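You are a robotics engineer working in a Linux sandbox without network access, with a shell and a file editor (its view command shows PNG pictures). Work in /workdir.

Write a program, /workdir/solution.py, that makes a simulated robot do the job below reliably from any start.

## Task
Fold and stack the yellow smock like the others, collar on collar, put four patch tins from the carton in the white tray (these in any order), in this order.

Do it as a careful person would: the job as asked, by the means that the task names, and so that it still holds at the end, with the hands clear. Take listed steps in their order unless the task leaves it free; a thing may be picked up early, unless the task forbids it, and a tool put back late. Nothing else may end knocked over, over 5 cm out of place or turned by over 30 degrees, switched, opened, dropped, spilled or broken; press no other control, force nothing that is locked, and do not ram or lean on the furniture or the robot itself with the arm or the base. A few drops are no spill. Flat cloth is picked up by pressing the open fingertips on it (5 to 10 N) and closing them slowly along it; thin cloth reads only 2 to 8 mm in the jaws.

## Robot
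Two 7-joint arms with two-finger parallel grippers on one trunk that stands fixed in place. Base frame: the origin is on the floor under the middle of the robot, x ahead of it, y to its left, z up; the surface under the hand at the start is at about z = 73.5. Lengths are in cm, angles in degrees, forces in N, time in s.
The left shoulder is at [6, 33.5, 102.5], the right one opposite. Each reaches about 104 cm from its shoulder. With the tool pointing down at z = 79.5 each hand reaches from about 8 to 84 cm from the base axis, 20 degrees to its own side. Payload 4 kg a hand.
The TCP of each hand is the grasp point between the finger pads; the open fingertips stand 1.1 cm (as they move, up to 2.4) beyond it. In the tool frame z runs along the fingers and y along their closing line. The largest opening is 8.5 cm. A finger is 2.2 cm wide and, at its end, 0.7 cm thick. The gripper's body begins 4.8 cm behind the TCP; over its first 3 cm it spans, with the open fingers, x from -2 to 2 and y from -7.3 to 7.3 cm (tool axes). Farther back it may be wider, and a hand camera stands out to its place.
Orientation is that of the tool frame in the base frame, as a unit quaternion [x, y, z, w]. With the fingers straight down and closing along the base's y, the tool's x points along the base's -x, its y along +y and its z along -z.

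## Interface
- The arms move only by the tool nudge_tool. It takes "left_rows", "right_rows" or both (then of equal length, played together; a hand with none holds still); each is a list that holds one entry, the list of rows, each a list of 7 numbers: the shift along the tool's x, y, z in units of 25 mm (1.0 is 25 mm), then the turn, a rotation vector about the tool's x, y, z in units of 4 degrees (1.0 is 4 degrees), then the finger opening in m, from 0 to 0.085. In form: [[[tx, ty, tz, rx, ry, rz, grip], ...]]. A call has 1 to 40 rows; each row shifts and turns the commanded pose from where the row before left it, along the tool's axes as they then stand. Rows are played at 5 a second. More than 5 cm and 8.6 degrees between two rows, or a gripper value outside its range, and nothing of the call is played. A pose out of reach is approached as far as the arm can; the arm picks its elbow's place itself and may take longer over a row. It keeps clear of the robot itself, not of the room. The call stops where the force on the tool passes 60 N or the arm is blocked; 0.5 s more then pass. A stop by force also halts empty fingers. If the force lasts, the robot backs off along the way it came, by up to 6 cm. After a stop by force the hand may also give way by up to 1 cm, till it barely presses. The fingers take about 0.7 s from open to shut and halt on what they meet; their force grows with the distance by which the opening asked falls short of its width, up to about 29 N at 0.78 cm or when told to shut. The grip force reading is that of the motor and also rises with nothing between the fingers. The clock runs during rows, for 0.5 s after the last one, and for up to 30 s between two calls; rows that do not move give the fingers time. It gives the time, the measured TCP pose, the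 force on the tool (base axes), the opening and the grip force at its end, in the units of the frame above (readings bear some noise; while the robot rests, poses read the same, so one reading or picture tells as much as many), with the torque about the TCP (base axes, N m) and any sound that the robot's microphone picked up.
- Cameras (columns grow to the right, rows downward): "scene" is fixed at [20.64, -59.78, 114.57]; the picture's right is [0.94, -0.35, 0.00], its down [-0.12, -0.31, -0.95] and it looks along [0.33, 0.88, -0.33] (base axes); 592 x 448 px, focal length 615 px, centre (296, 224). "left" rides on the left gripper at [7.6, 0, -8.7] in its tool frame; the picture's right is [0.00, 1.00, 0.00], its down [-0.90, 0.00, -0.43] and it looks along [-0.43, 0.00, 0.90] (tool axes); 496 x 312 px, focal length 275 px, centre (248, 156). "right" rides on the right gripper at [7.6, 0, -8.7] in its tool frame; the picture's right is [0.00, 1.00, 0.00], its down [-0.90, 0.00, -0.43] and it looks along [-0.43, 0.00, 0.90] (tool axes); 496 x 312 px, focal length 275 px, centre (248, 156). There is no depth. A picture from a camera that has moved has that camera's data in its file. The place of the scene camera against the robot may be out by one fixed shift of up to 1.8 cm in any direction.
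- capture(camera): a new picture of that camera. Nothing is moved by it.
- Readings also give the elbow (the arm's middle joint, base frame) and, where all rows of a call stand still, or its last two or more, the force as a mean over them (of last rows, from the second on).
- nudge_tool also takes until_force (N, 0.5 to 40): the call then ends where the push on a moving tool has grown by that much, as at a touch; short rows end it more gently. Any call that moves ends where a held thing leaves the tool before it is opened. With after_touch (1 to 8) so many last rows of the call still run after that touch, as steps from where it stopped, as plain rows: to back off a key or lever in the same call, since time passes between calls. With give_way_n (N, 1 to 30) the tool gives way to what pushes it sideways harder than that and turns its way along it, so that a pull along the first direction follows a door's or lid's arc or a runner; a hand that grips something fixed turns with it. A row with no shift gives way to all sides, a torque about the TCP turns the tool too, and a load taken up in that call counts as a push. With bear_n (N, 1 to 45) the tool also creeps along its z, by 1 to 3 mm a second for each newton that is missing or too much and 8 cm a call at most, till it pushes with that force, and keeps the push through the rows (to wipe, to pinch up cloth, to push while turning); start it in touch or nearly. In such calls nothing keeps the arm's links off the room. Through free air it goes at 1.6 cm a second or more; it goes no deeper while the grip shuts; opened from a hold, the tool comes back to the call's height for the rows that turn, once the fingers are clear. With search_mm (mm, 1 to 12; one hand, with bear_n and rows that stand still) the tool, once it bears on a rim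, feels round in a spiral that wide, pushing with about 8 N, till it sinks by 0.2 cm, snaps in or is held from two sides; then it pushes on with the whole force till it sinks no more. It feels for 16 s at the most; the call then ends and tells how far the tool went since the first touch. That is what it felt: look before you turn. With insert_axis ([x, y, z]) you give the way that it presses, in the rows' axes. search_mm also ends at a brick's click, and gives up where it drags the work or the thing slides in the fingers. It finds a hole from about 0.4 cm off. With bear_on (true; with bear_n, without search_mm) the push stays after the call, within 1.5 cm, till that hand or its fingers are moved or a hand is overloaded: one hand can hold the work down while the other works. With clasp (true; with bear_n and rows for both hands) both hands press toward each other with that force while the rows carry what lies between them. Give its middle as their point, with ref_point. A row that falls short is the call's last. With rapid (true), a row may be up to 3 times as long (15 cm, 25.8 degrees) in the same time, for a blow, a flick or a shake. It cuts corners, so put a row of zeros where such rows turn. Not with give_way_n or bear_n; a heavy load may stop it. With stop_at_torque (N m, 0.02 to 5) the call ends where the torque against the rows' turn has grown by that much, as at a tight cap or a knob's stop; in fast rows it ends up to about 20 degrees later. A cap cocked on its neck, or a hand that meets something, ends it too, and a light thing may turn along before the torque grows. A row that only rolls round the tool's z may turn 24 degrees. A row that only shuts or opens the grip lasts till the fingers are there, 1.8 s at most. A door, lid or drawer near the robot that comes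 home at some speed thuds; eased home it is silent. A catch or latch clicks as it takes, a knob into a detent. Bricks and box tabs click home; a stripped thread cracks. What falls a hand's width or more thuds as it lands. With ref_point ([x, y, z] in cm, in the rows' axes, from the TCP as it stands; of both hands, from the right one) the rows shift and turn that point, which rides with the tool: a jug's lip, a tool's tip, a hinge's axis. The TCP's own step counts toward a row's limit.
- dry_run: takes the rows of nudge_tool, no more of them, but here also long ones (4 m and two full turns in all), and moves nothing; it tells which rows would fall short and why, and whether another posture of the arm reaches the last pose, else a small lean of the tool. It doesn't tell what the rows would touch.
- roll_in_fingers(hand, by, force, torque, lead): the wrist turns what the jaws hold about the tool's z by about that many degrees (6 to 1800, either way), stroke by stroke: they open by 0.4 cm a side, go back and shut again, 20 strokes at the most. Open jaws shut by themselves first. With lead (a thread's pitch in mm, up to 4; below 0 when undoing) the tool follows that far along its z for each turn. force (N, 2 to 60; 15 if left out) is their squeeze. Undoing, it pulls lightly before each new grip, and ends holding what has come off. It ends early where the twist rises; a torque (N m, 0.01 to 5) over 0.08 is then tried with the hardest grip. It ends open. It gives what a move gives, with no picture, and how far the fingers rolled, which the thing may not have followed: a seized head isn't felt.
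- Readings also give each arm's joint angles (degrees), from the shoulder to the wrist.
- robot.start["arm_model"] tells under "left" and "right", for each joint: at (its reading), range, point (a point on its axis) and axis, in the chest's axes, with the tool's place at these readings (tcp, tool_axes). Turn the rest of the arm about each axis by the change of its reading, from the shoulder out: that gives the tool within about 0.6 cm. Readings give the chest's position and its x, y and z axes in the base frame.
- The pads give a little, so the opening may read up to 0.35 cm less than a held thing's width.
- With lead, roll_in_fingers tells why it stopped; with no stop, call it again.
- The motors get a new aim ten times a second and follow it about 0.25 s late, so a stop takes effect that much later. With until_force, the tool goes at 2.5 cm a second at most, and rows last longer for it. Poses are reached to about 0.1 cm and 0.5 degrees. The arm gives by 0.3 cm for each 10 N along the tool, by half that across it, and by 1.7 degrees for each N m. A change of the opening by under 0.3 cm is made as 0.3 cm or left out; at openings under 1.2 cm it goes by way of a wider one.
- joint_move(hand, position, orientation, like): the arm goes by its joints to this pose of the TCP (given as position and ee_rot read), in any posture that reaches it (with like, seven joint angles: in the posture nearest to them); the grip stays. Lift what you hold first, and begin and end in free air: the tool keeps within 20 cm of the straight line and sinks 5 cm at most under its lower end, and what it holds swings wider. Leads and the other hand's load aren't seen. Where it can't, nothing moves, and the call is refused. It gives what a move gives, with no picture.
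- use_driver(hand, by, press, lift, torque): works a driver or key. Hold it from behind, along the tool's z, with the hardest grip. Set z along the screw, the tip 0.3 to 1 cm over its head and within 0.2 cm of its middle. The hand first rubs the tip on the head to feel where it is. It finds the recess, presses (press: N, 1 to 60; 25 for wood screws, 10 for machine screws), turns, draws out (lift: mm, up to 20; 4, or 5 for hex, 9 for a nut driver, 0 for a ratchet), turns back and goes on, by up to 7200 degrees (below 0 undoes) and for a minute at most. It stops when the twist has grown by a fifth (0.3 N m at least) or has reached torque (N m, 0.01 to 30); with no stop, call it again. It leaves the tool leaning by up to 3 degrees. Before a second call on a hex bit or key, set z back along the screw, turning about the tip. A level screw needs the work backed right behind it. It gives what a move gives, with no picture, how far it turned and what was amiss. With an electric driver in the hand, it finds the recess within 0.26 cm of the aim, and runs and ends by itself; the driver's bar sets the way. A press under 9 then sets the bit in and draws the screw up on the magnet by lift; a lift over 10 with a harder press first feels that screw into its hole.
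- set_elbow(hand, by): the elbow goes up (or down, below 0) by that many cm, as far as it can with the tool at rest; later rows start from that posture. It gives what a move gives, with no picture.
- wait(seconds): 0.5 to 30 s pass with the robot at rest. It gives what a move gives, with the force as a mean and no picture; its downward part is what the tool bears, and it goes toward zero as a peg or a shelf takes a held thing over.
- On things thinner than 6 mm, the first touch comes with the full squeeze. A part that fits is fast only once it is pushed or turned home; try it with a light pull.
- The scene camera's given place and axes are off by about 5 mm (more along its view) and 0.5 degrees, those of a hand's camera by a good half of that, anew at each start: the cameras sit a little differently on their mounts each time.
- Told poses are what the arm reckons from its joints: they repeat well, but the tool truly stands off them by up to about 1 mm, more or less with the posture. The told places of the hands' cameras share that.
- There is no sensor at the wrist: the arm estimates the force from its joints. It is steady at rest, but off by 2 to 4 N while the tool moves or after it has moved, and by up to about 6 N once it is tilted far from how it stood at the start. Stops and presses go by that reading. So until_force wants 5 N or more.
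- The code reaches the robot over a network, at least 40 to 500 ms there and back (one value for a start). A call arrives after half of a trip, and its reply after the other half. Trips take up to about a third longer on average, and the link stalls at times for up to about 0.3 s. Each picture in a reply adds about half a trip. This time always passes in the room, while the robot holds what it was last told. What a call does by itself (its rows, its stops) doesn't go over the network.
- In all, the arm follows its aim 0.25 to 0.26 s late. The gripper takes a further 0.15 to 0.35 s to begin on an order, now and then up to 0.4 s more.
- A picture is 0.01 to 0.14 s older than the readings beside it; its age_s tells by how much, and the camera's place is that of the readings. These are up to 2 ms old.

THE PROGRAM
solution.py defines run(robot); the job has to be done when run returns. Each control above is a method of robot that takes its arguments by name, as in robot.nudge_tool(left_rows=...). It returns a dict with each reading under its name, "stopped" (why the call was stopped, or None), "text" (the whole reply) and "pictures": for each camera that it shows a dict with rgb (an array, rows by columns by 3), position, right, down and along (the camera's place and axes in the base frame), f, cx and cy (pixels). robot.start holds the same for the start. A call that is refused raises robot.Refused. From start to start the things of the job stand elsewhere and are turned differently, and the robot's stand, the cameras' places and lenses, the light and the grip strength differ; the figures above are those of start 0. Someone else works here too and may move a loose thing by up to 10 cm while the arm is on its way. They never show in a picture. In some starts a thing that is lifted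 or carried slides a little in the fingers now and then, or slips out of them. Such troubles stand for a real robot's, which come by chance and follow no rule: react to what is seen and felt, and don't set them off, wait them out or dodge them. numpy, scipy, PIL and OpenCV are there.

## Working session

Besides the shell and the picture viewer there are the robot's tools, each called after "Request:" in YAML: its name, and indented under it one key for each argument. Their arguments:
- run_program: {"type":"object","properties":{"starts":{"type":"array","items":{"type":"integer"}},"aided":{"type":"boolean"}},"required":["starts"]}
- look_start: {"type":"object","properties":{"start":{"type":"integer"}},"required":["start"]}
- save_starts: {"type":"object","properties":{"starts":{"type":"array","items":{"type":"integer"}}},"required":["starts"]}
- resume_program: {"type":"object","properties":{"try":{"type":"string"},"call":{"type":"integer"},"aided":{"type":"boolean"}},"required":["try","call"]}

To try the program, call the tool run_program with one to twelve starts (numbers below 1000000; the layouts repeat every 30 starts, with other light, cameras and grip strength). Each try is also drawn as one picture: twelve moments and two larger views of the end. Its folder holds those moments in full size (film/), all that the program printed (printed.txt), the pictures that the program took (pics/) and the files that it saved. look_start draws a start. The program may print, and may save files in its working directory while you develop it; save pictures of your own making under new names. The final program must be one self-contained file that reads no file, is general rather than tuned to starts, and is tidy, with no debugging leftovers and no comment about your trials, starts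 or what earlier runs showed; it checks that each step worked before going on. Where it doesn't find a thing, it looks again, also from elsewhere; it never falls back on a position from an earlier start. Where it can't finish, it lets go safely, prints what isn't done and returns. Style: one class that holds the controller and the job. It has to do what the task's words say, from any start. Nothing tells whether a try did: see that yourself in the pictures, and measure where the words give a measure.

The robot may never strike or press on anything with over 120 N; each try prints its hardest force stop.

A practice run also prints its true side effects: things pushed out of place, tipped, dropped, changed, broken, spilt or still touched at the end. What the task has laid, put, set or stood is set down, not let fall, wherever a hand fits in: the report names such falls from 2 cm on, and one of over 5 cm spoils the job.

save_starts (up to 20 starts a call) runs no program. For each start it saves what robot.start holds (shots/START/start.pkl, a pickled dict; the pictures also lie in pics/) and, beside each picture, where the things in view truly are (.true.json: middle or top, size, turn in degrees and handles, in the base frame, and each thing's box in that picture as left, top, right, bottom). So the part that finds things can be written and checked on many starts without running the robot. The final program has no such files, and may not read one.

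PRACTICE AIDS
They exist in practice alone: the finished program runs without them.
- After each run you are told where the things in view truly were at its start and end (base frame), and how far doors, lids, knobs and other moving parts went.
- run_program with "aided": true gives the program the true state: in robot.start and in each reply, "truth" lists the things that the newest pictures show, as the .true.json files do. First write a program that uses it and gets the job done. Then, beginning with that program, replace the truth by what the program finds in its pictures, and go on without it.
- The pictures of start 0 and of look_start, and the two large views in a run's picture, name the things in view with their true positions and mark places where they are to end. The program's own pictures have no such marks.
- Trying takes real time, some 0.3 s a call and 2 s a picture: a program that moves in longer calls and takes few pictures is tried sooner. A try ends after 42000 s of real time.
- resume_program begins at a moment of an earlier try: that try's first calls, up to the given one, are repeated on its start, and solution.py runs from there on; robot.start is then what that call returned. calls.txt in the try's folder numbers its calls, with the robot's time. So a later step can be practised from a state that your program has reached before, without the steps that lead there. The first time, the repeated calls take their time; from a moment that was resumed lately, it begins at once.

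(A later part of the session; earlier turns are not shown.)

View /workdir/view/starts0.png

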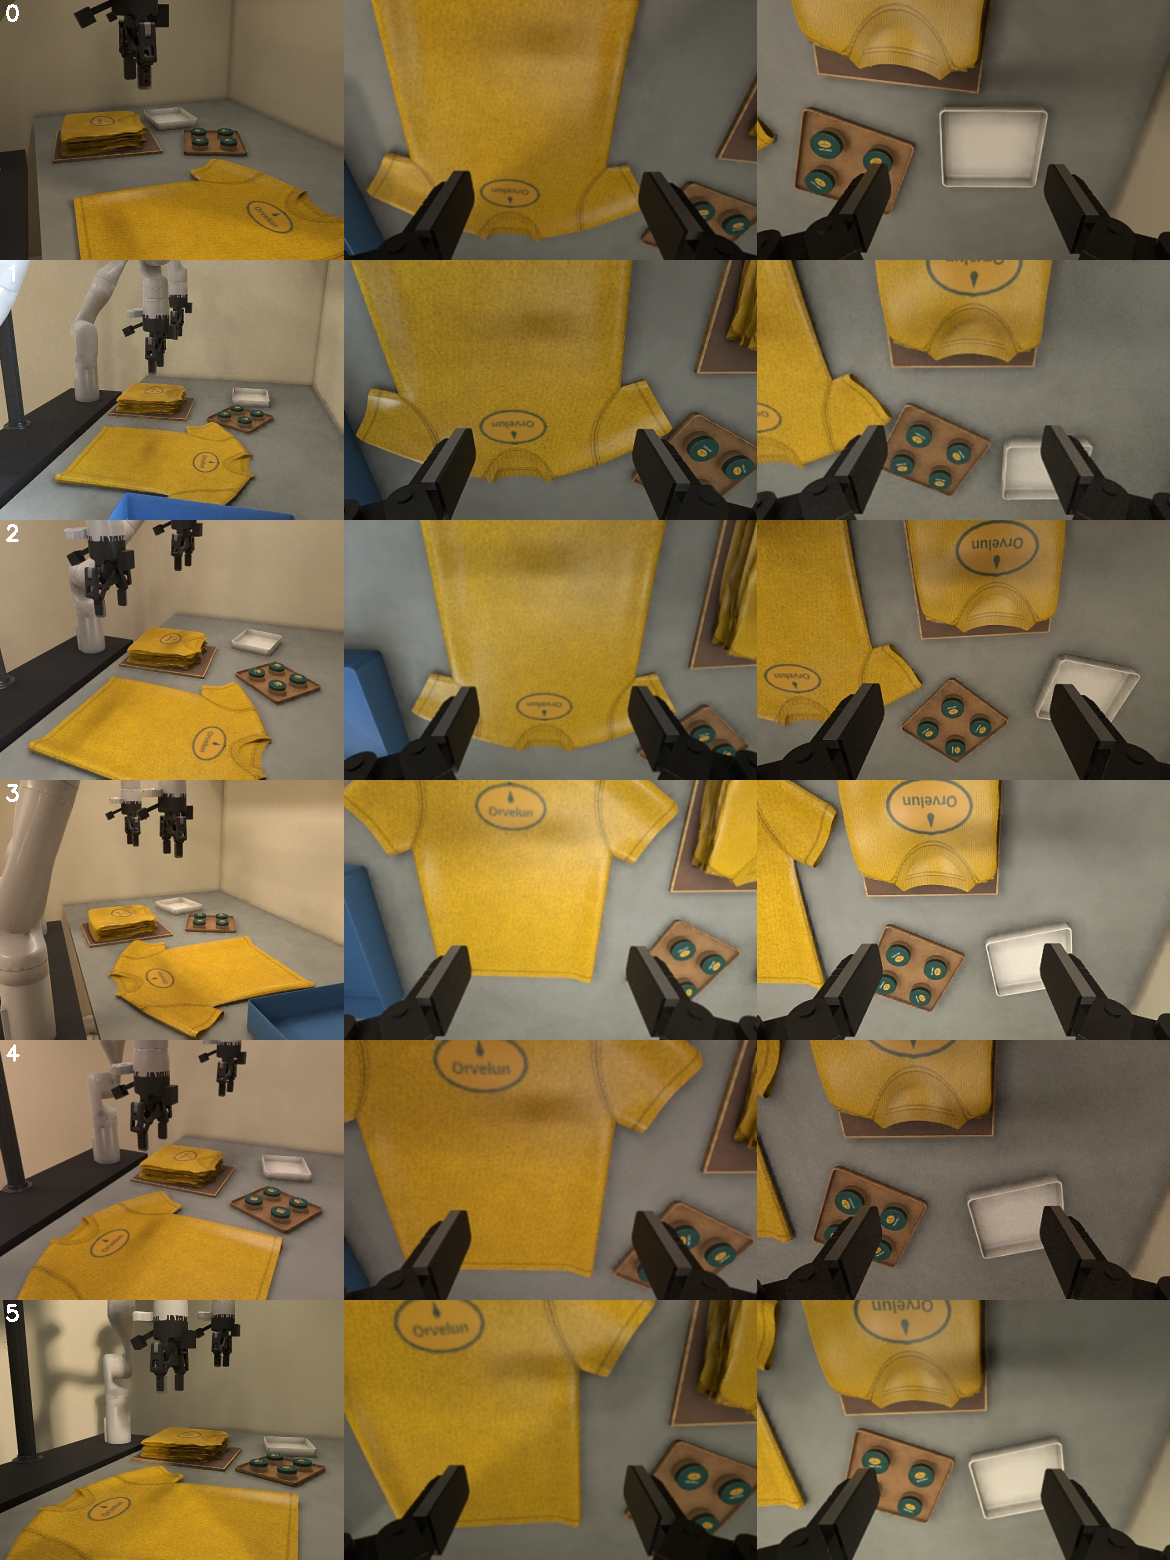

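View /workdir/view/starts2.png

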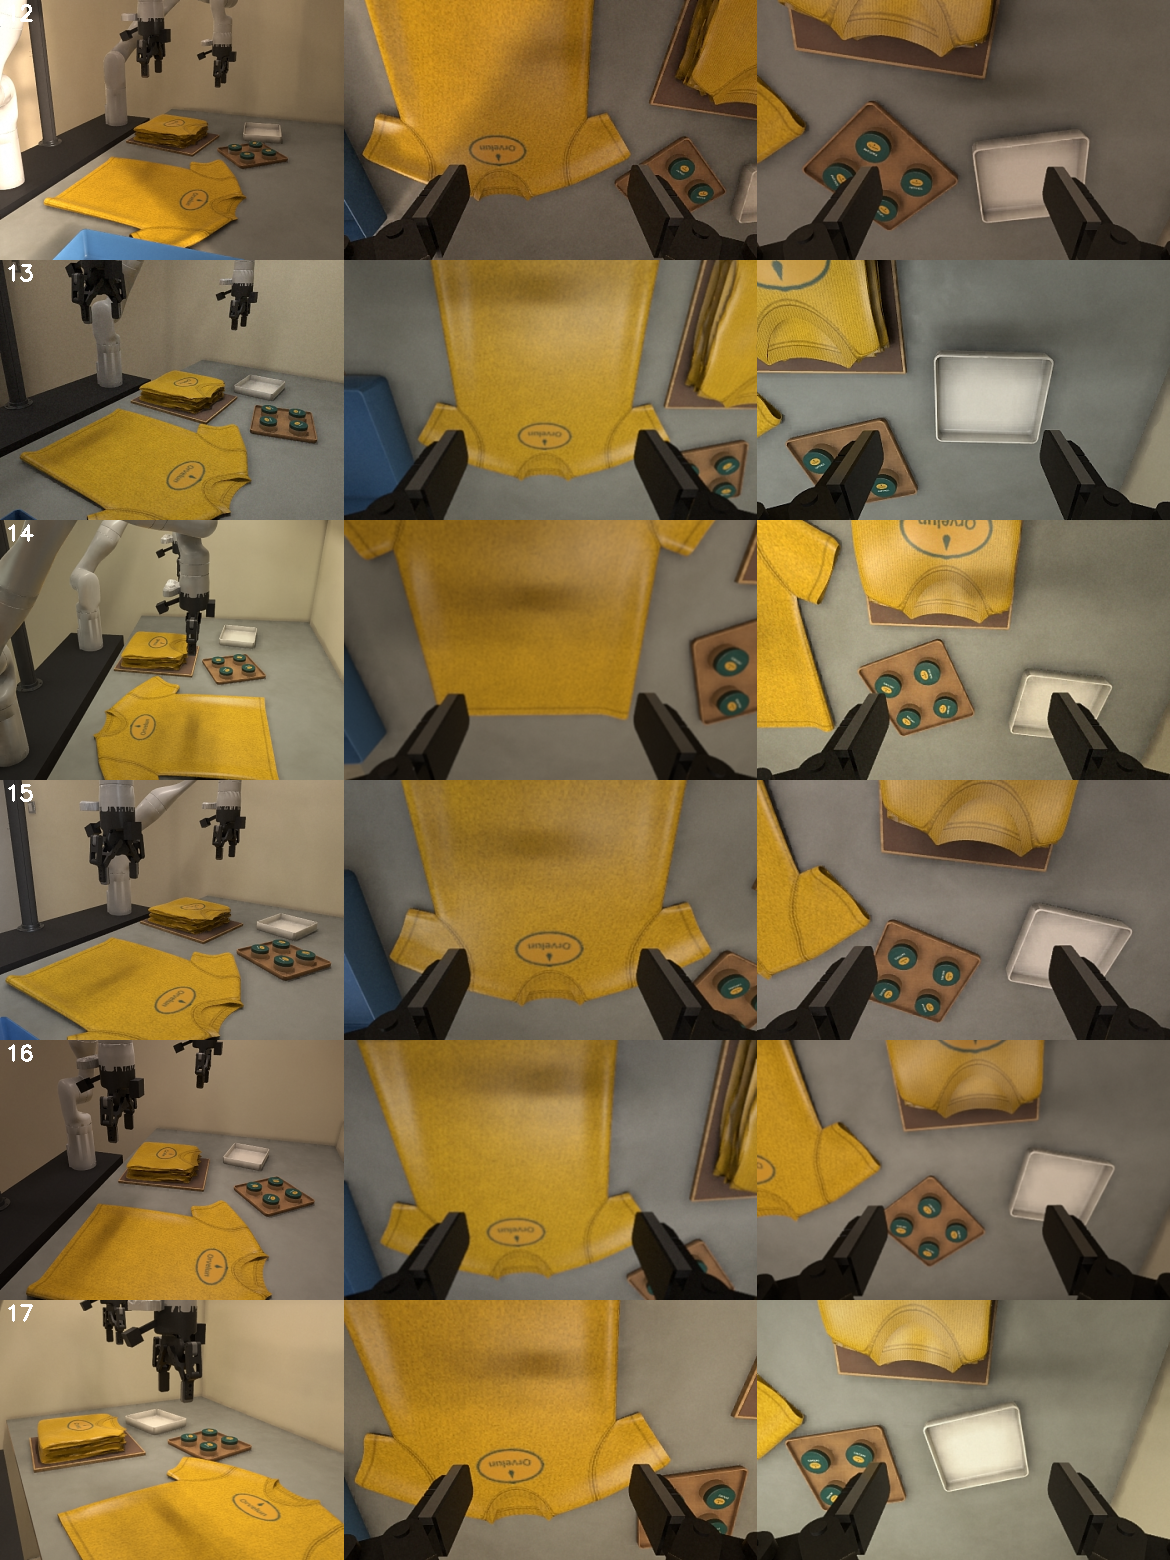

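View /workdir/view/starts4.png

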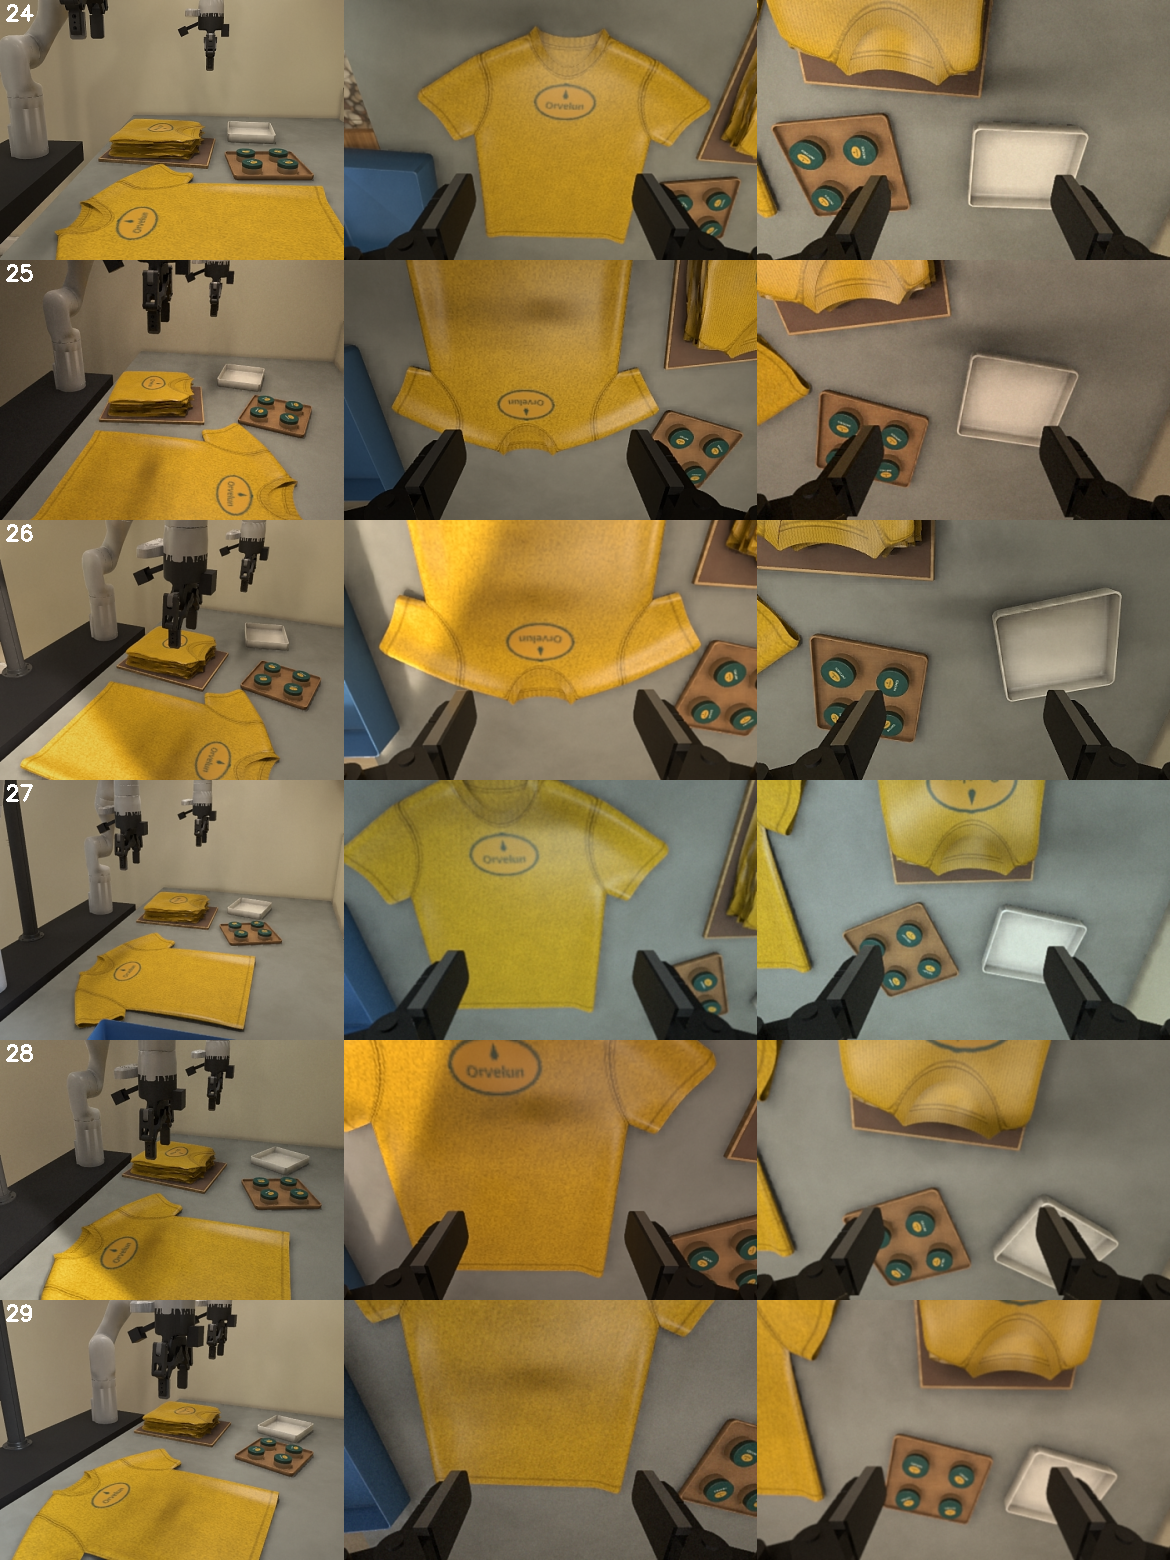

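```bash
cd /workdir
cat > dev/base.py <<'E'
import math
import numpy as np
import cv2
from scipy.spatial.transform import Rotation as Rot

HANDS = ("left", "right")
DOWN = Rot.from_quat([0, 1, 0, 0])


def tool(yaw=0.0, lean=0.0, toward=0.0):
    """Fingers down, turned by yaw; then the fingertips swing by lean toward the heading `toward`."""
    axis = np.array([math.sin(math.radians(toward)), -math.cos(math.radians(toward)), 0.0])
    return Rot.from_rotvec(axis * math.radians(lean)) * Rot.from_euler("z", yaw, degrees=True) * DOWN


class Base:
    def __init__(self, robot):
        self.robot = robot
        self.last = robot.start
        self.grip = {h: min(8.5, robot.start[h + "_opening"]) for h in HANDS}
        self.n = 0

    def pos(self, h):
        return np.array(self.last[h + "_position"], float)

    def rot(self, h):
        return Rot.from_quat(self.last[h + "_ee_rot"])

    def rows(self, h, path):
        p, r = self.pos(h), self.rot(h)
        out = []
        for q, s, g in path:
            out.append([*(r.inv().apply(q - p) / 2.5), *(np.degrees((r.inv() * s).as_rotvec()) / 4), g / 100])
            p, r = q, s
        return [[float(v) for v in row] for row in out]

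    def play(self, paths, **kw):
        n = len(next(iter(paths.values())))
        rows = {h: self.rows(h, p) for h, p in paths.items()}
        for i in range(0, n, 40):
            self.last = self.robot.nudge_tool(**{h + "_rows": [r[i:i + 40]] for h, r in rows.items()}, **kw)
            if self.last["stopped"]:
                print("stopped:", self.last["stopped"])
                break
        for h, p in paths.items():
            self.grip[h] = p[-1][2]
        return self.last

    def go(self, step=4.0, turn=8.0, hold=0, **goals):
        kw = {k: goals.pop(k) for k in list(goals) if k not in HANDS}
        full = {}
        n = 1
        for h, g in goals.items():
            g = list(g) + [None] * (3 - len(g))
            p = self.pos(h) if g[0] is None else np.array(g[0], float)
            r = self.rot(h) if g[1] is None else g[1]
            w = self.grip[h] if g[2] is None else g[2]
            full[h] = (p, r, w)
            n = max(n, math.ceil(np.linalg.norm(p - self.pos(h)) / step),
                    math.ceil(np.degrees((r * self.rot(h).inv()).magnitude()) / turn))
        paths = {}
        for h, (p, r, w) in full.items():
            p0, r0 = self.pos(h), self.rot(h)
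            v = (r * r0.inv()).as_rotvec()
            paths[h] = [(p0 + (p - p0) * t, Rot.from_rotvec(v * t) * r0, w) for t in np.arange(1, n + 1) / n]
            paths[h] += [paths[h][-1]] * hold
        return self.play(paths, **kw)

    def snap(self, cam):
        self.last_pic = self.robot.capture(camera=cam)
        return self.last_pic["pictures"][cam]

    def say(self, tag=""):
        L = self.last
        print(tag, "t", L["clock"], *[f"| {h[0]} {L[h+'_position']} F{L[h+'_contact_force']} o{L[h+'_opening']} f{L[h+'_finger_force']} J{L[h+'_joint angles']}" for h in HANDS])
E
cat > dev/e1.py <<'E'
import time
def run(robot):
    b = Base(robot)
    t=time.time()
    r=b.go(right=([42,-15,125],tool(0,20,180)), left=([40,40,120],tool(0,20,180)))
    print(r["text"], list(r.keys()), list(r["pictures"].keys()), time.time()-t)
    b.snap("right"); b.snap("left")
    print(b.last_pic["text"], list(b.last_pic.keys()), time.time()-t)
    b.go(right=([45,-45,125],tool(0,20,180)), left=([62,45,120],tool(0,20,180))); b.say()
    b.snap("right"); b.snap("left")
    b.go(right=([70,-15,120],tool(0,10,180)), left=([68,45,84],tool(180,45,180))); b.say()
    b.snap("right"); b.snap("left")
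    b.go(left=([60,45,110],tool(90))); b.say()
    b.go(left=([39,20,88],tool(90,40,90))); b.say()
    b.snap("left"); b.snap("scene")
    print(time.time()-t)
E
cat dev/base.py dev/e1.py > solution.py
```

```text
(no output)
```

Request:
run_program:
  starts: [0]
  aided: true

```text
start 0: the program ran to its end; ended at 15 s after 13 calls; force stops 0; side effects: none; picture: runs/004_start0/film.png
truly, at the start (base frame, cm): yellow rain smock middle [51.0, -7.1, 73.9], its own corners (two of the hem, then the upper outer ends) [[26.1, 12.6, 74.2], [24.1, -23.1, 74.7], [61.8, -34.9, 74.5], [64.9, 19.4, 74.5]], the middle of its top edge [73.3, -8.3, 73.7], 100% lying open; patch tin middle [75.4, 35.1, 75.2], turned 61.0 degrees; white tray top [65.3, 57.9, 73.9], turned -90.0 degrees; patch tin middle [64.3, 30.1, 75.2], turned 84.0 degrees; patch tin middle [72.1, 26.9, 75.2], turned 38.0 degrees; patch tin middle [67.7, 38.3, 75.2], turned 107.0 degrees; folded rain smock middle [39.2, 44.9, 79.6], turned -97.0 degrees; folded rain smock middle [40.0, 45.5, 77.5], turned -96.0 degrees; order tray middle [65.3, 57.9, 75.0], turned -90.0 degrees; folded rain smock middle [39.0, 44.9, 75.6], turned -98.0 degrees; brown work board middle [39.4, 44.9, 74.0], turned -97.0 degrees; carton middle [69.9, 32.6, 74.2], turned 68.0 degrees
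truly, at the end (base frame, cm): yellow rain smock middle [51.0, -7.1, 73.9], its own corners (two of the hem, then the upper outer ends) [[26.1, 12.6, 74.2], [24.1, -23.1, 74.7], [61.8, -34.9, 74.5], [64.9, 19.4, 74.5]], the middle of its top edge [73.3, -8.3, 73.7], 100% lying open; patch tin middle [75.4, 35.1, 75.2], turned 61.0 degrees; white tray top [65.3, 57.9, 73.9], turned -90.0 degrees; patch tin middle [64.3, 30.1, 75.2], turned 84.0 degrees; patch tin middle [72.1, 26.9, 75.2], turned 38.0 degrees; patch tin middle [67.7, 38.3, 75.2], turned 107.0 degrees; folded rain smock middle [39.2, 44.9, 79.6], turned -97.0 degrees; folded rain smock middle [40.0, 45.5, 77.5], turned -96.0 degrees; folded rain smock middle [39.0, 44.9, 75.6], turned -98.0 degrees; brown work board middle [39.4, 44.9, 74.0], turned -97.0 degrees; carton middle [69.9, 32.6, 74.2], turned 68.0 degrees; order tray middle [65.3, 57.9, 75.0], turned -90.0 degrees
clock: 2.3
left_position: [43.21, 43.4, 115.15]
left_ee_rot: [0.0, 0.992, -0.002, -0.129]
left_contact_force: [0.7, 1.5, 0.0]
left_torque: [-0.19, 0.08, 0.08]
left_opening: 8.51
left_finger_force: 0.1
left_joint angles: [12.8, 23.8, 44.9, 64.2, -9.7, 111.3, -151.1]
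left_elbow: [23.09, 29.8, 140.8]
right_position: [40.85, -10.74, 118.76]
right_ee_rot: [-0.002, 0.992, 0.001, -0.126]
right_contact_force: [1.0, -1.5, -0.7]
right_torque: [0.12, 0.19, -0.08]
right_opening: 8.51
right_finger_force: 0.1
right_joint angles: [24.1, 25.0, -6.5, 50.2, -5.2, 117.3, 148.1]
right_elbow: [22.41, -26.19, 140.59]
right hand out of reach, approached as far as the arm can: row 6 (row 6: joint 6 at its end (1 is at the shoulder); short by 0.4 cm and 0.0 degrees)
left joints allow a turn about the tool's z of: [350.0, -40.0]
right joints allow a turn about the tool's z of: [320.0, -30.0]
chest position: [0.02, 0.01, 102.48]
chest axes: [[1.0, 0.0, 0.0], [0.0, 1.0, 0.0], [0.0, 0.0, 1.0]] ['stopped', 'text', 'clock', 'left_position', 'left_ee_rot', 'left_contact_force', 'left_torque', 'left_opening', 'left_finger_force', 'left_joint angles', 'left_elbow', 'right_position', 'right_ee_rot', 'right_contact_force', 'right_torque', 'right_opening', 'right_finger_force', 'right_joint angles', 'right_elbow', 'right hand out of reach, approached as far as the arm can', "left joints allow a turn about the tool's z of", "right joints allow a turn about the tool's z of", 'chest position', 'chest axes', 'truth', 'pictures'] [] 6.675526857376099
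taken ['stopped', 'text', 'taken', 'truth', 'pictures'] 11.251494884490967
 t 5.5 | l [45.23, 43.61, 115.63] F[-1.0, 0.6, 0.3] o8.51 f0.1 J[6.6, 26.4, 36.8, 57.7, -8.8, 114.2, -153.8] | r [41.07, -12.99, 119.28] F[1.4, -1.2, -1.1] o8.51 f0.1 J[15.9, 24.5, -16.8, 51.0, -1.5, 117.5, 147.4]
 t 7.8 | l [46.3, 43.58, 114.29] F[-0.8, -0.3, 0.8] o8.51 f0.1 J[8.9, 27.9, 38.6, 58.4, -8.4, 112.1, -161.0] | r [41.83, -13.08, 119.31] F[0.0, -2.5, -0.5] o8.51 f0.0 J[15.7, 25.1, -16.7, 49.9, -1.2, 117.5, 148.0]
 t 11.0 | l [51.33, 44.17, 112.61] F[-1.2, 0.8, -0.4] o8.51 f0.0 J[16.7, 42.1, 78.7, 54.4, -37.9, 117.4, -175.0] | r [41.82, -13.09, 119.32] F[-0.1, -3.0, 0.2] o8.51 f0.0 J[15.7, 25.0, -16.7, 49.9, -1.2, 117.4, 147.9]
 t 13.2 | l [45.09, 32.18, 100.27] F[1.1, 1.1, 1.0] o8.51 f0.1 J[49.7, 81.5, 137.5, 99.4, -58.8, 117.6, -175.3] | r [41.81, -13.1, 119.31] F[0.2, -3.2, 0.5] o8.51 f0.2 J[15.7, 25.0, -16.7, 49.9, -1.2, 117.4, 147.9]
46.56087851524353
```

```bash
cd /workdir; ls runs/004_start0 runs/004_start0/*/; cat runs/004_start0/calls.txt | cut -c1-200; cat > dev/mont.py <<'E'
import sys,cv2,numpy as np,os
def mont(files,out,cols=3,w=496):
    ims=[]
    for f in files:
        im=cv2.imread(f) if isinstance(f,str) else f
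        im=cv2.resize(im,(w,int(im.shape[0]*w/im.shape[1])),interpolation=cv2.INTER_AREA if w<im.shape[1] else cv2.INTER_CUBIC)
        if isinstance(f,str): cv2.putText(im,os.path.basename(f)[:-4],(4,14),0,0.45,(255,255,255),1)
        ims.append(im)
    rows=[]
    for i in range(0,len(ims),cols):
        r=ims[i:i+cols];H=max(a.shape[0] for a in r)
        r=[np.pad(a,((0,H-a.shape[0]),(0,0),(0,0))) for a in r]+[np.zeros((H,w,3),np.uint8)]*(cols-len(r))
        rows.append(np.hstack(r))
    cv2.imwrite(out,np.vstack(rows))
if __name__=='__main__':
    mont(sys.argv[3:],'view/m.png',int(sys.argv[1]),int(sys.argv[2]))
E
python3 dev/mont.py 2 600 $(ls runs/004_start0/pics/*.png | tail -8)
```

```text
runs/004_start0:
calls.txt
film
film.png
pics
printed.txt
solution.py

runs/004_start0/film/:
00_0s.png
01_0s.png
02_5s.png
03_5s.png
04_5s.png
05_11s.png
06_11s.png
07_14s.png
08_14s.png
09_14s.png
10_15s.png
11_15s.png

runs/004_start0/pics/:
000_left.json
000_left.png
000_right.json
000_right.png
000_scene.json
000_scene.png
002_right.json
002_right.png
003_left.json
003_left.png
006_right.json
006_right.png
007_left.json
007_left.png
009_right.json
009_right.png
010_left.json
010_left.png
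014_left.json
014_left.png
015_scene.json
015_scene.png
1 2.3 s nudge_tool
2 2.7 s capture
3 3.3 s capture
4 5.5 s nudge_tool
5 5.9 s capture
6 6.5 s capture
7 7.8 s nudge_tool
8 8.2 s capture
9 8.8 s capture
10 11.0 s nudge_tool
11 13.2 s nudge_tool
12 13.6 s capture
13 14.2 s capture
```

View /workdir/view/m.png

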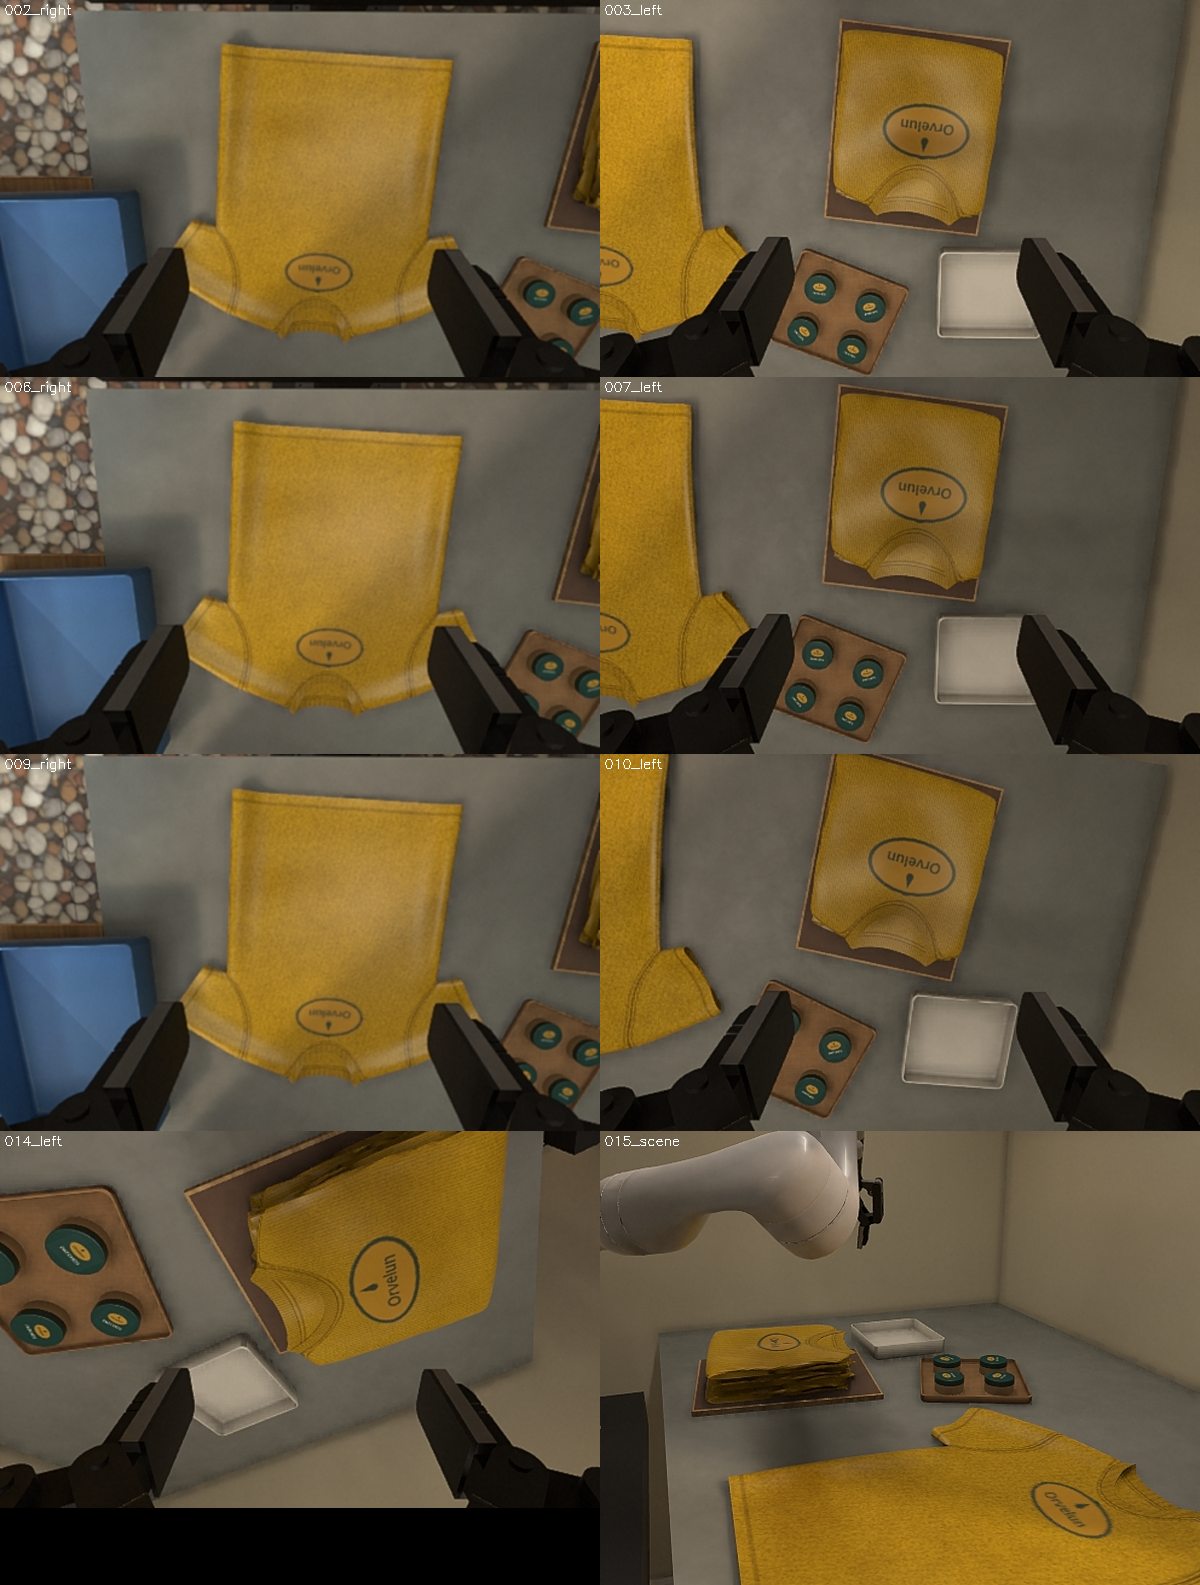

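View /workdir/runs/004_start0/film.png

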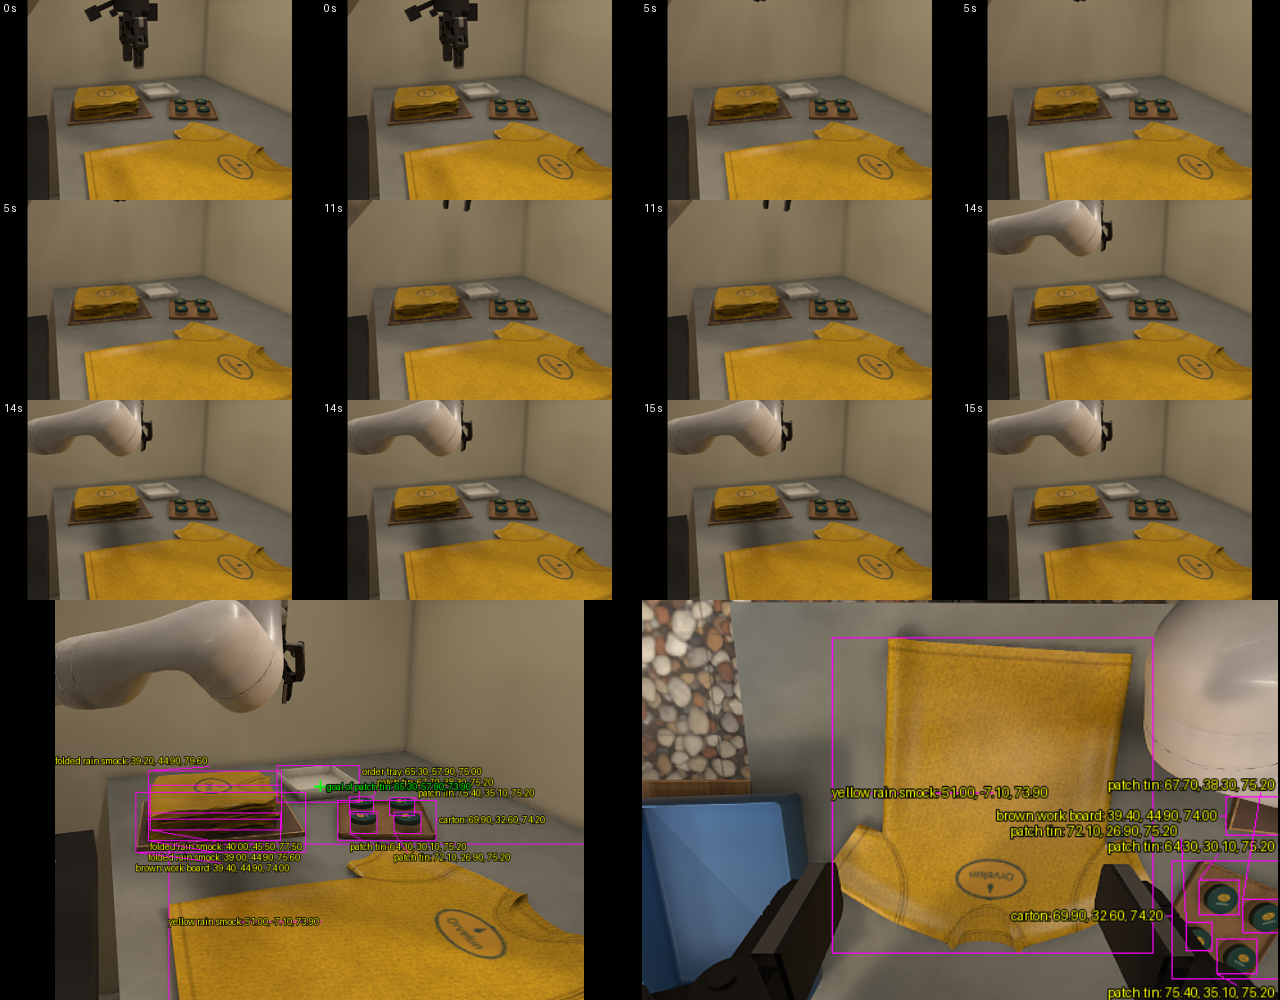

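```bash
cd /workdir; cat > dev/kin.py <<'E'
import numpy as np
from scipy.spatial.transform import Rotation as Rot
class Arm:
    def __init__(self, m, chest):
        self.q0=np.array(m['at']); self.lim=np.array(m['range']); self.pt=np.array(m['point'])+chest
        self.ax=np.array(m['axis']); self.ax/=np.linalg.norm(self.ax,axis=1)[:,None]
        self.tcp=np.array(m['tcp'])+chest; self.R0=Rot.from_matrix(np.array(m['tool_axes']).T).as_matrix()
        self.K=[np.array([[0,-a[2],a[1]],[a[2],0,-a[0]],[-a[1],a[0],0]]) for a in self.ax]
    def fk(self,q):
        R=np.eye(3);t=np.zeros(3);P=[];A=[]
        for i,d in enumerate(np.radians(q-self.q0)):
            P.append(R@self.pt[i]+t);A.append(R@self.ax[i])
            S=np.eye(3)+np.sin(d)*self.K[i]+(1-np.cos(d))*self.K[i]@self.K[i]
            t=t+R@(self.pt[i]-S@self.pt[i]);R=R@S
        return R@self.tcp+t,R@self.R0,np.array(P),np.array(A)
    def ik(self,p,R,q,it=80,margin=3,up=0.0):
        q=np.array(q,float);R=R.as_matrix()
        for _ in range(it):
            x,S,P,A=self.fk(q)
            e=np.r_[p-x,30*Rot.from_matrix(R@S.T).as_rotvec()]
            if np.abs(e).max()<0.02: return q,0
            J=np.vstack([np.cross(A,x-P).T,30*A.T])
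            free=np.ones(7,bool)
            for _ in range(3):
                Jf=J*free
                dq=np.degrees(Jf.T@np.linalg.solve(Jf@Jf.T+4*np.eye(6),e))
                bad=((q+dq<self.lim[:,0]+margin)&(dq<0)|(q+dq>self.lim[:,1]-margin)&(dq>0))&free
                if not bad.any():break
                free&=~bad
            dq*=min(1,15/max(1e-9,np.abs(dq).max()))
            q=np.clip(q+dq,self.lim[:,0]+margin,self.lim[:,1]-margin)
        return q,np.abs(e).max()
E
cat > dev/t_kin.py <<'E'
import sys;sys.path.insert(0,'dev')
from kin import *;from base import tool
import pickle
for s in range(30):
    d=pickle.load(open(f'shots/{s}/start.pkl','rb'));print(s,d['left_joint angles'],d['right_joint angles'])
d=pickle.load(open('shots/0/start.pkl','rb'))
A={h:Arm(d['arm_model'][h],np.array(d['chest position'])) for h in('left','right')}
print(A['right'].fk(np.array([24.1, 25.0, -6.5, 50.2, -5.2, 117.3, 148.1]))[0],[40.85, -10.74, 118.76])
for h in A:
  sg=1 if h=='left' else -1
  for z,lean in((76,0),(76,30),(100,0),(122,0),(122,45)):
    print(h,'z',z,'lean',lean)
    for x in range(20,90,8):
        row=''
        for y in range(50,-55,-8):
            az=np.degrees(np.arctan2(y-sg*33.5,x-6))
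            q0=np.array([-sg*az,30,0,80,0,70,0.])
            q,e=A[h].ik(np.array([x,y,z]),tool(180,lean,az),q0)
            row+='#' if e<0.1 else '.'
        print('  ',x,row)
E
python3 dev/t_kin.py | awk 'NR<=31{print;next} /z /{if(b)print b; b=$0" :"; next}{b=b" "$1":"$2} END{print b}'
cat > dev/top.py <<'E'
import json,cv2,numpy as np,sys
def load(f):
    p=json.load(open(f[:-4]+'.json'));p={k:np.array(v) if isinstance(v,list) else v for k,v in p.items()}
    p['rgb']=cv2.imread(f)[...,::-1].copy();return p
def top(p,z=74,box=(10,95,-60,70),s=8,grid=True):
    xs=np.arange(box[1],box[0],-1/s);ys=np.arange(box[3],box[2],-1/s)
    X,Y=np.meshgrid(xs,ys,indexing='ij');D=np.dstack([X,Y,0*X+z])-p['position']
    w=D@p['along'];w=np.where(w>1,w,1e-6)
    u=p['cx']+p['f']*(D@p['right'])/w-.5;v=p['cy']+p['f']*(D@p['down'])/w-.5
    im=cv2.remap(p['rgb'],u.astype('f4'),v.astype('f4'),cv2.INTER_CUBIC)[...,::-1].copy()
    if grid:
        for x in range(-100,150,10):
            for y in range(-100,100,10):
                cv2.drawMarker(im,(int((box[3]-y)*s),int((box[1]-x)*s)),(255,0,255),0,5)
            cv2.putText(im,str(x),(0,int((box[1]-x)*s)+4),0,.4,(255,255,255))
        for y in range(-100,100,10):cv2.putText(im,str(y),(int((box[3]-y)*s)-8,12),0,.4,(255,255,255))
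    return im
if __name__=='__main__':
    cv2.imwrite('view/m.png',np.hstack([top(load(f),float(sys.argv[1]),eval(sys.argv[2]),float(sys.argv[3])) for f in sys.argv[4:]]))
E
python3 dev/top.py 74 "(10,90,-65,40)" 10 runs/004_start0/pics/002_right.png
```

```text
0 [0.2, 33.0, 42.2, 75.7, -21.9, 79.4, -138.7] [46.4, 22.6, -0.6, 83.7, 0.2, 73.7, 132.9]
1 [-44.8, 28.5, -73.6, 93.5, 27.8, 79.1, 147.7] [22.1, 28.6, -21.2, 81.1, 10.5, 72.2, 135.7]
2 [120.9, -47.0, 68.4, 95.5, 44.1, 101.7, 129.9] [42.9, 20.7, -3.9, 83.3, 1.6, 76.0, 133.1]
3 [-50.3, 34.2, -87.8, 90.8, 34.1, 88.0, 141.8] [12.2, 21.8, -27.8, 77.0, 10.1, 83.5, 140.6]
4 [29.7, 27.2, 61.1, 87.9, -24.0, 79.2, -146.8] [26.7, 30.2, -16.7, 80.3, 8.8, 70.8, 135.9]
5 [46.0, 22.6, 72.1, 95.6, -22.0, 78.0, -150.5] [25.7, 29.7, -17.5, 80.6, 9.0, 71.2, 136.1]
6 [-53.0, 34.0, -91.0, 89.3, 34.1, 91.1, 142.5] [38.7, 18.6, -6.4, 87.9, 2.1, 73.6, 134.6]
7 [-21.5, 14.7, -32.4, 91.7, 8.1, 76.0, 167.9] [7.1, 36.4, -33.4, 74.6, 19.9, 74.8, 139.5]
8 [-16.9, 26.3, -43.9, 89.1, 18.8, 72.2, 150.2] [2.6, 22.2, -38.8, 81.5, 13.9, 81.2, 138.5]
9 [33.6, 26.0, 63.3, 84.2, -23.1, 83.9, -150.2] [37.4, 17.0, -6.4, 88.5, 1.9, 74.6, 135.8]
10 [-30.9, 33.1, -49.4, 85.4, 25.6, 73.4, 158.7] [0.4, 34.6, -39.8, 75.9, 21.8, 77.1, 140.1]
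11 [5.7, 32.3, 26.8, 79.1, -14.7, 72.0, -157.9] [18.4, 28.2, -24.1, 85.0, 12.0, 69.4, 136.0]
12 [-28.7, 41.4, -60.1, 81.6, 35.9, 77.5, 147.1] [12.8, 20.4, -24.6, 79.3, 8.4, 82.1, 142.8]
13 [-13.2, 28.8, 25.2, 81.4, -12.4, 72.6, -140.7] [46.1, 19.2, 1.3, 77.8, -0.5, 83.0, 135.1]
14 [-46.7, 38.7, -90.3, 90.9, 38.8, 89.3, 135.9] [1.2, 33.1, -36.7, 76.1, 19.6, 77.0, 142.3]
15 [-47.0, 46.1, -83.9, 86.0, 45.8, 88.4, 144.2] [20.5, 27.1, -20.9, 83.2, 9.8, 71.5, 137.6]
16 [27.5, 22.0, 51.9, 81.5, -17.2, 84.7, -156.0] [46.7, 22.2, 0.0, 82.8, 0.0, 75.0, 133.3]
17 [16.8, 29.2, 55.4, 79.8, -24.2, 83.3, -141.9] [25.7, 28.7, -16.5, 80.4, 8.2, 72.0, 137.2]
18 [-20.0, 24.4, -49.0, 81.0, 18.2, 82.6, 151.5] [1.2, 35.3, -39.7, 76.3, 22.5, 76.1, 139.5]
19 [-38.7, 49.3, -79.4, 84.9, 48.4, 85.3, 139.4] [36.3, 17.5, -8.7, 88.3, 2.8, 74.3, 134.7]
20 [4.7, 17.3, 33.5, 91.8, -9.9, 73.9, -149.6] [40.3, 19.8, -4.9, 88.8, 1.8, 71.4, 134.3]
21 [35.8, 30.1, 62.0, 89.2, -27.0, 77.0, -151.0] [-7.7, 30.8, -43.8, 79.3, 21.2, 78.2, 143.7]
22 [29.7, 26.0, 52.2, 85.7, -20.7, 78.4, -156.2] [18.8, 26.6, -23.0, 82.2, 10.5, 73.2, 137.2]
23 [37.2, 25.7, 65.5, 94.7, -24.1, 75.3, -147.6] [7.9, 32.1, -29.2, 70.2, 15.3, 81.3, 144.5]
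24 [10.9, 41.3, 58.0, 74.9, -34.4, 81.9, -135.1] [36.8, 16.1, -7.7, 82.1, 2.1, 81.9, 135.6]
25 [10.9, 27.6, 34.4, 81.7, -15.7, 75.5, -155.6] [23.0, 23.2, -16.2, 72.8, 6.3, 84.9, 141.5]
26 [11.0, 32.4, 34.6, 79.1, -18.5, 74.1, -155.5] [8.4, 34.9, -33.2, 68.0, 18.4, 82.1, 140.8]
27 [31.1, 23.6, 59.6, 85.7, -20.4, 82.4, -150.9] [36.4, 16.7, -8.3, 85.3, 2.4, 78.1, 135.2]
28 [21.7, 24.6, 40.8, 93.1, -17.0, 68.6, -157.2] [21.7, 29.1, -21.4, 83.4, 10.9, 69.5, 135.6]
29 [-38.1, 28.9, -58.1, 85.6, 24.8, 79.1, 158.5] [9.8, 35.7, -32.3, 67.7, 18.3, 81.4, 140.2]
[ 40.84334825 -10.74128132 118.80483056] [40.85, -10.74, 118.76]
left z 76 lean 0 : 20:......######.. 28:.....######... 36:###########... 44:##########.... 52:##########.... 60:#########..... 68:########...... 76:#####......... 84:..............
left z 76 lean 30 : 20:........###### 28:........#####. 36:.......######. 44:......#######. 52:##.#########.. 60:###########... 68:###########... 76:##########.... 84:########......
left z 100 lean 0 : 20:###########... 28:###########... 36:##########.... 44:##########.... 52:#########..... 60:########...... 68:######........ 76:.............. 84:..............
left z 122 lean 0 : 20:########...... 28:########...... 36:#######....... 44:######........ 52:.###.......... 60:.............. 68:.............. 76:.............. 84:..............
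left z 122 lean 45 : 20:#############. 28:#############. 36:############.. 44:############.. 52:###########... 60:##########.... 68:#########..... 76:########...... 84:######........
right z 76 lean 0 : 20:..######...... 28:..######.....# 36:..############ 44:...########### 52:....########## 60:.....######### 68:......######## 76:........###### 84:..............
right z 76 lean 30 : 20:#####......... 28:######........ 36:######........ 44:.#######...... 52:.#########.### 60:..############ 68:...########### 76:....########## 84:.....#########
right z 100 lean 0 : 20:...########### 28:...########### 36:...########### 44:....########## 52:.....######### 60:......######## 68:.......####### 76:.............. 84:..............
right z 122 lean 0 : 20:.....######### 28:......######## 36:......######## 44:.......####### 52:.........###.. 60:.............. 68:.............. 76:.............. 84:..............
right z 122 lean 45 : 20:.############# 28:.############# 36:.############# 44:..############ 52:..############ 60:...########### 68:....########## 76:.....######### 84:.......#######
```

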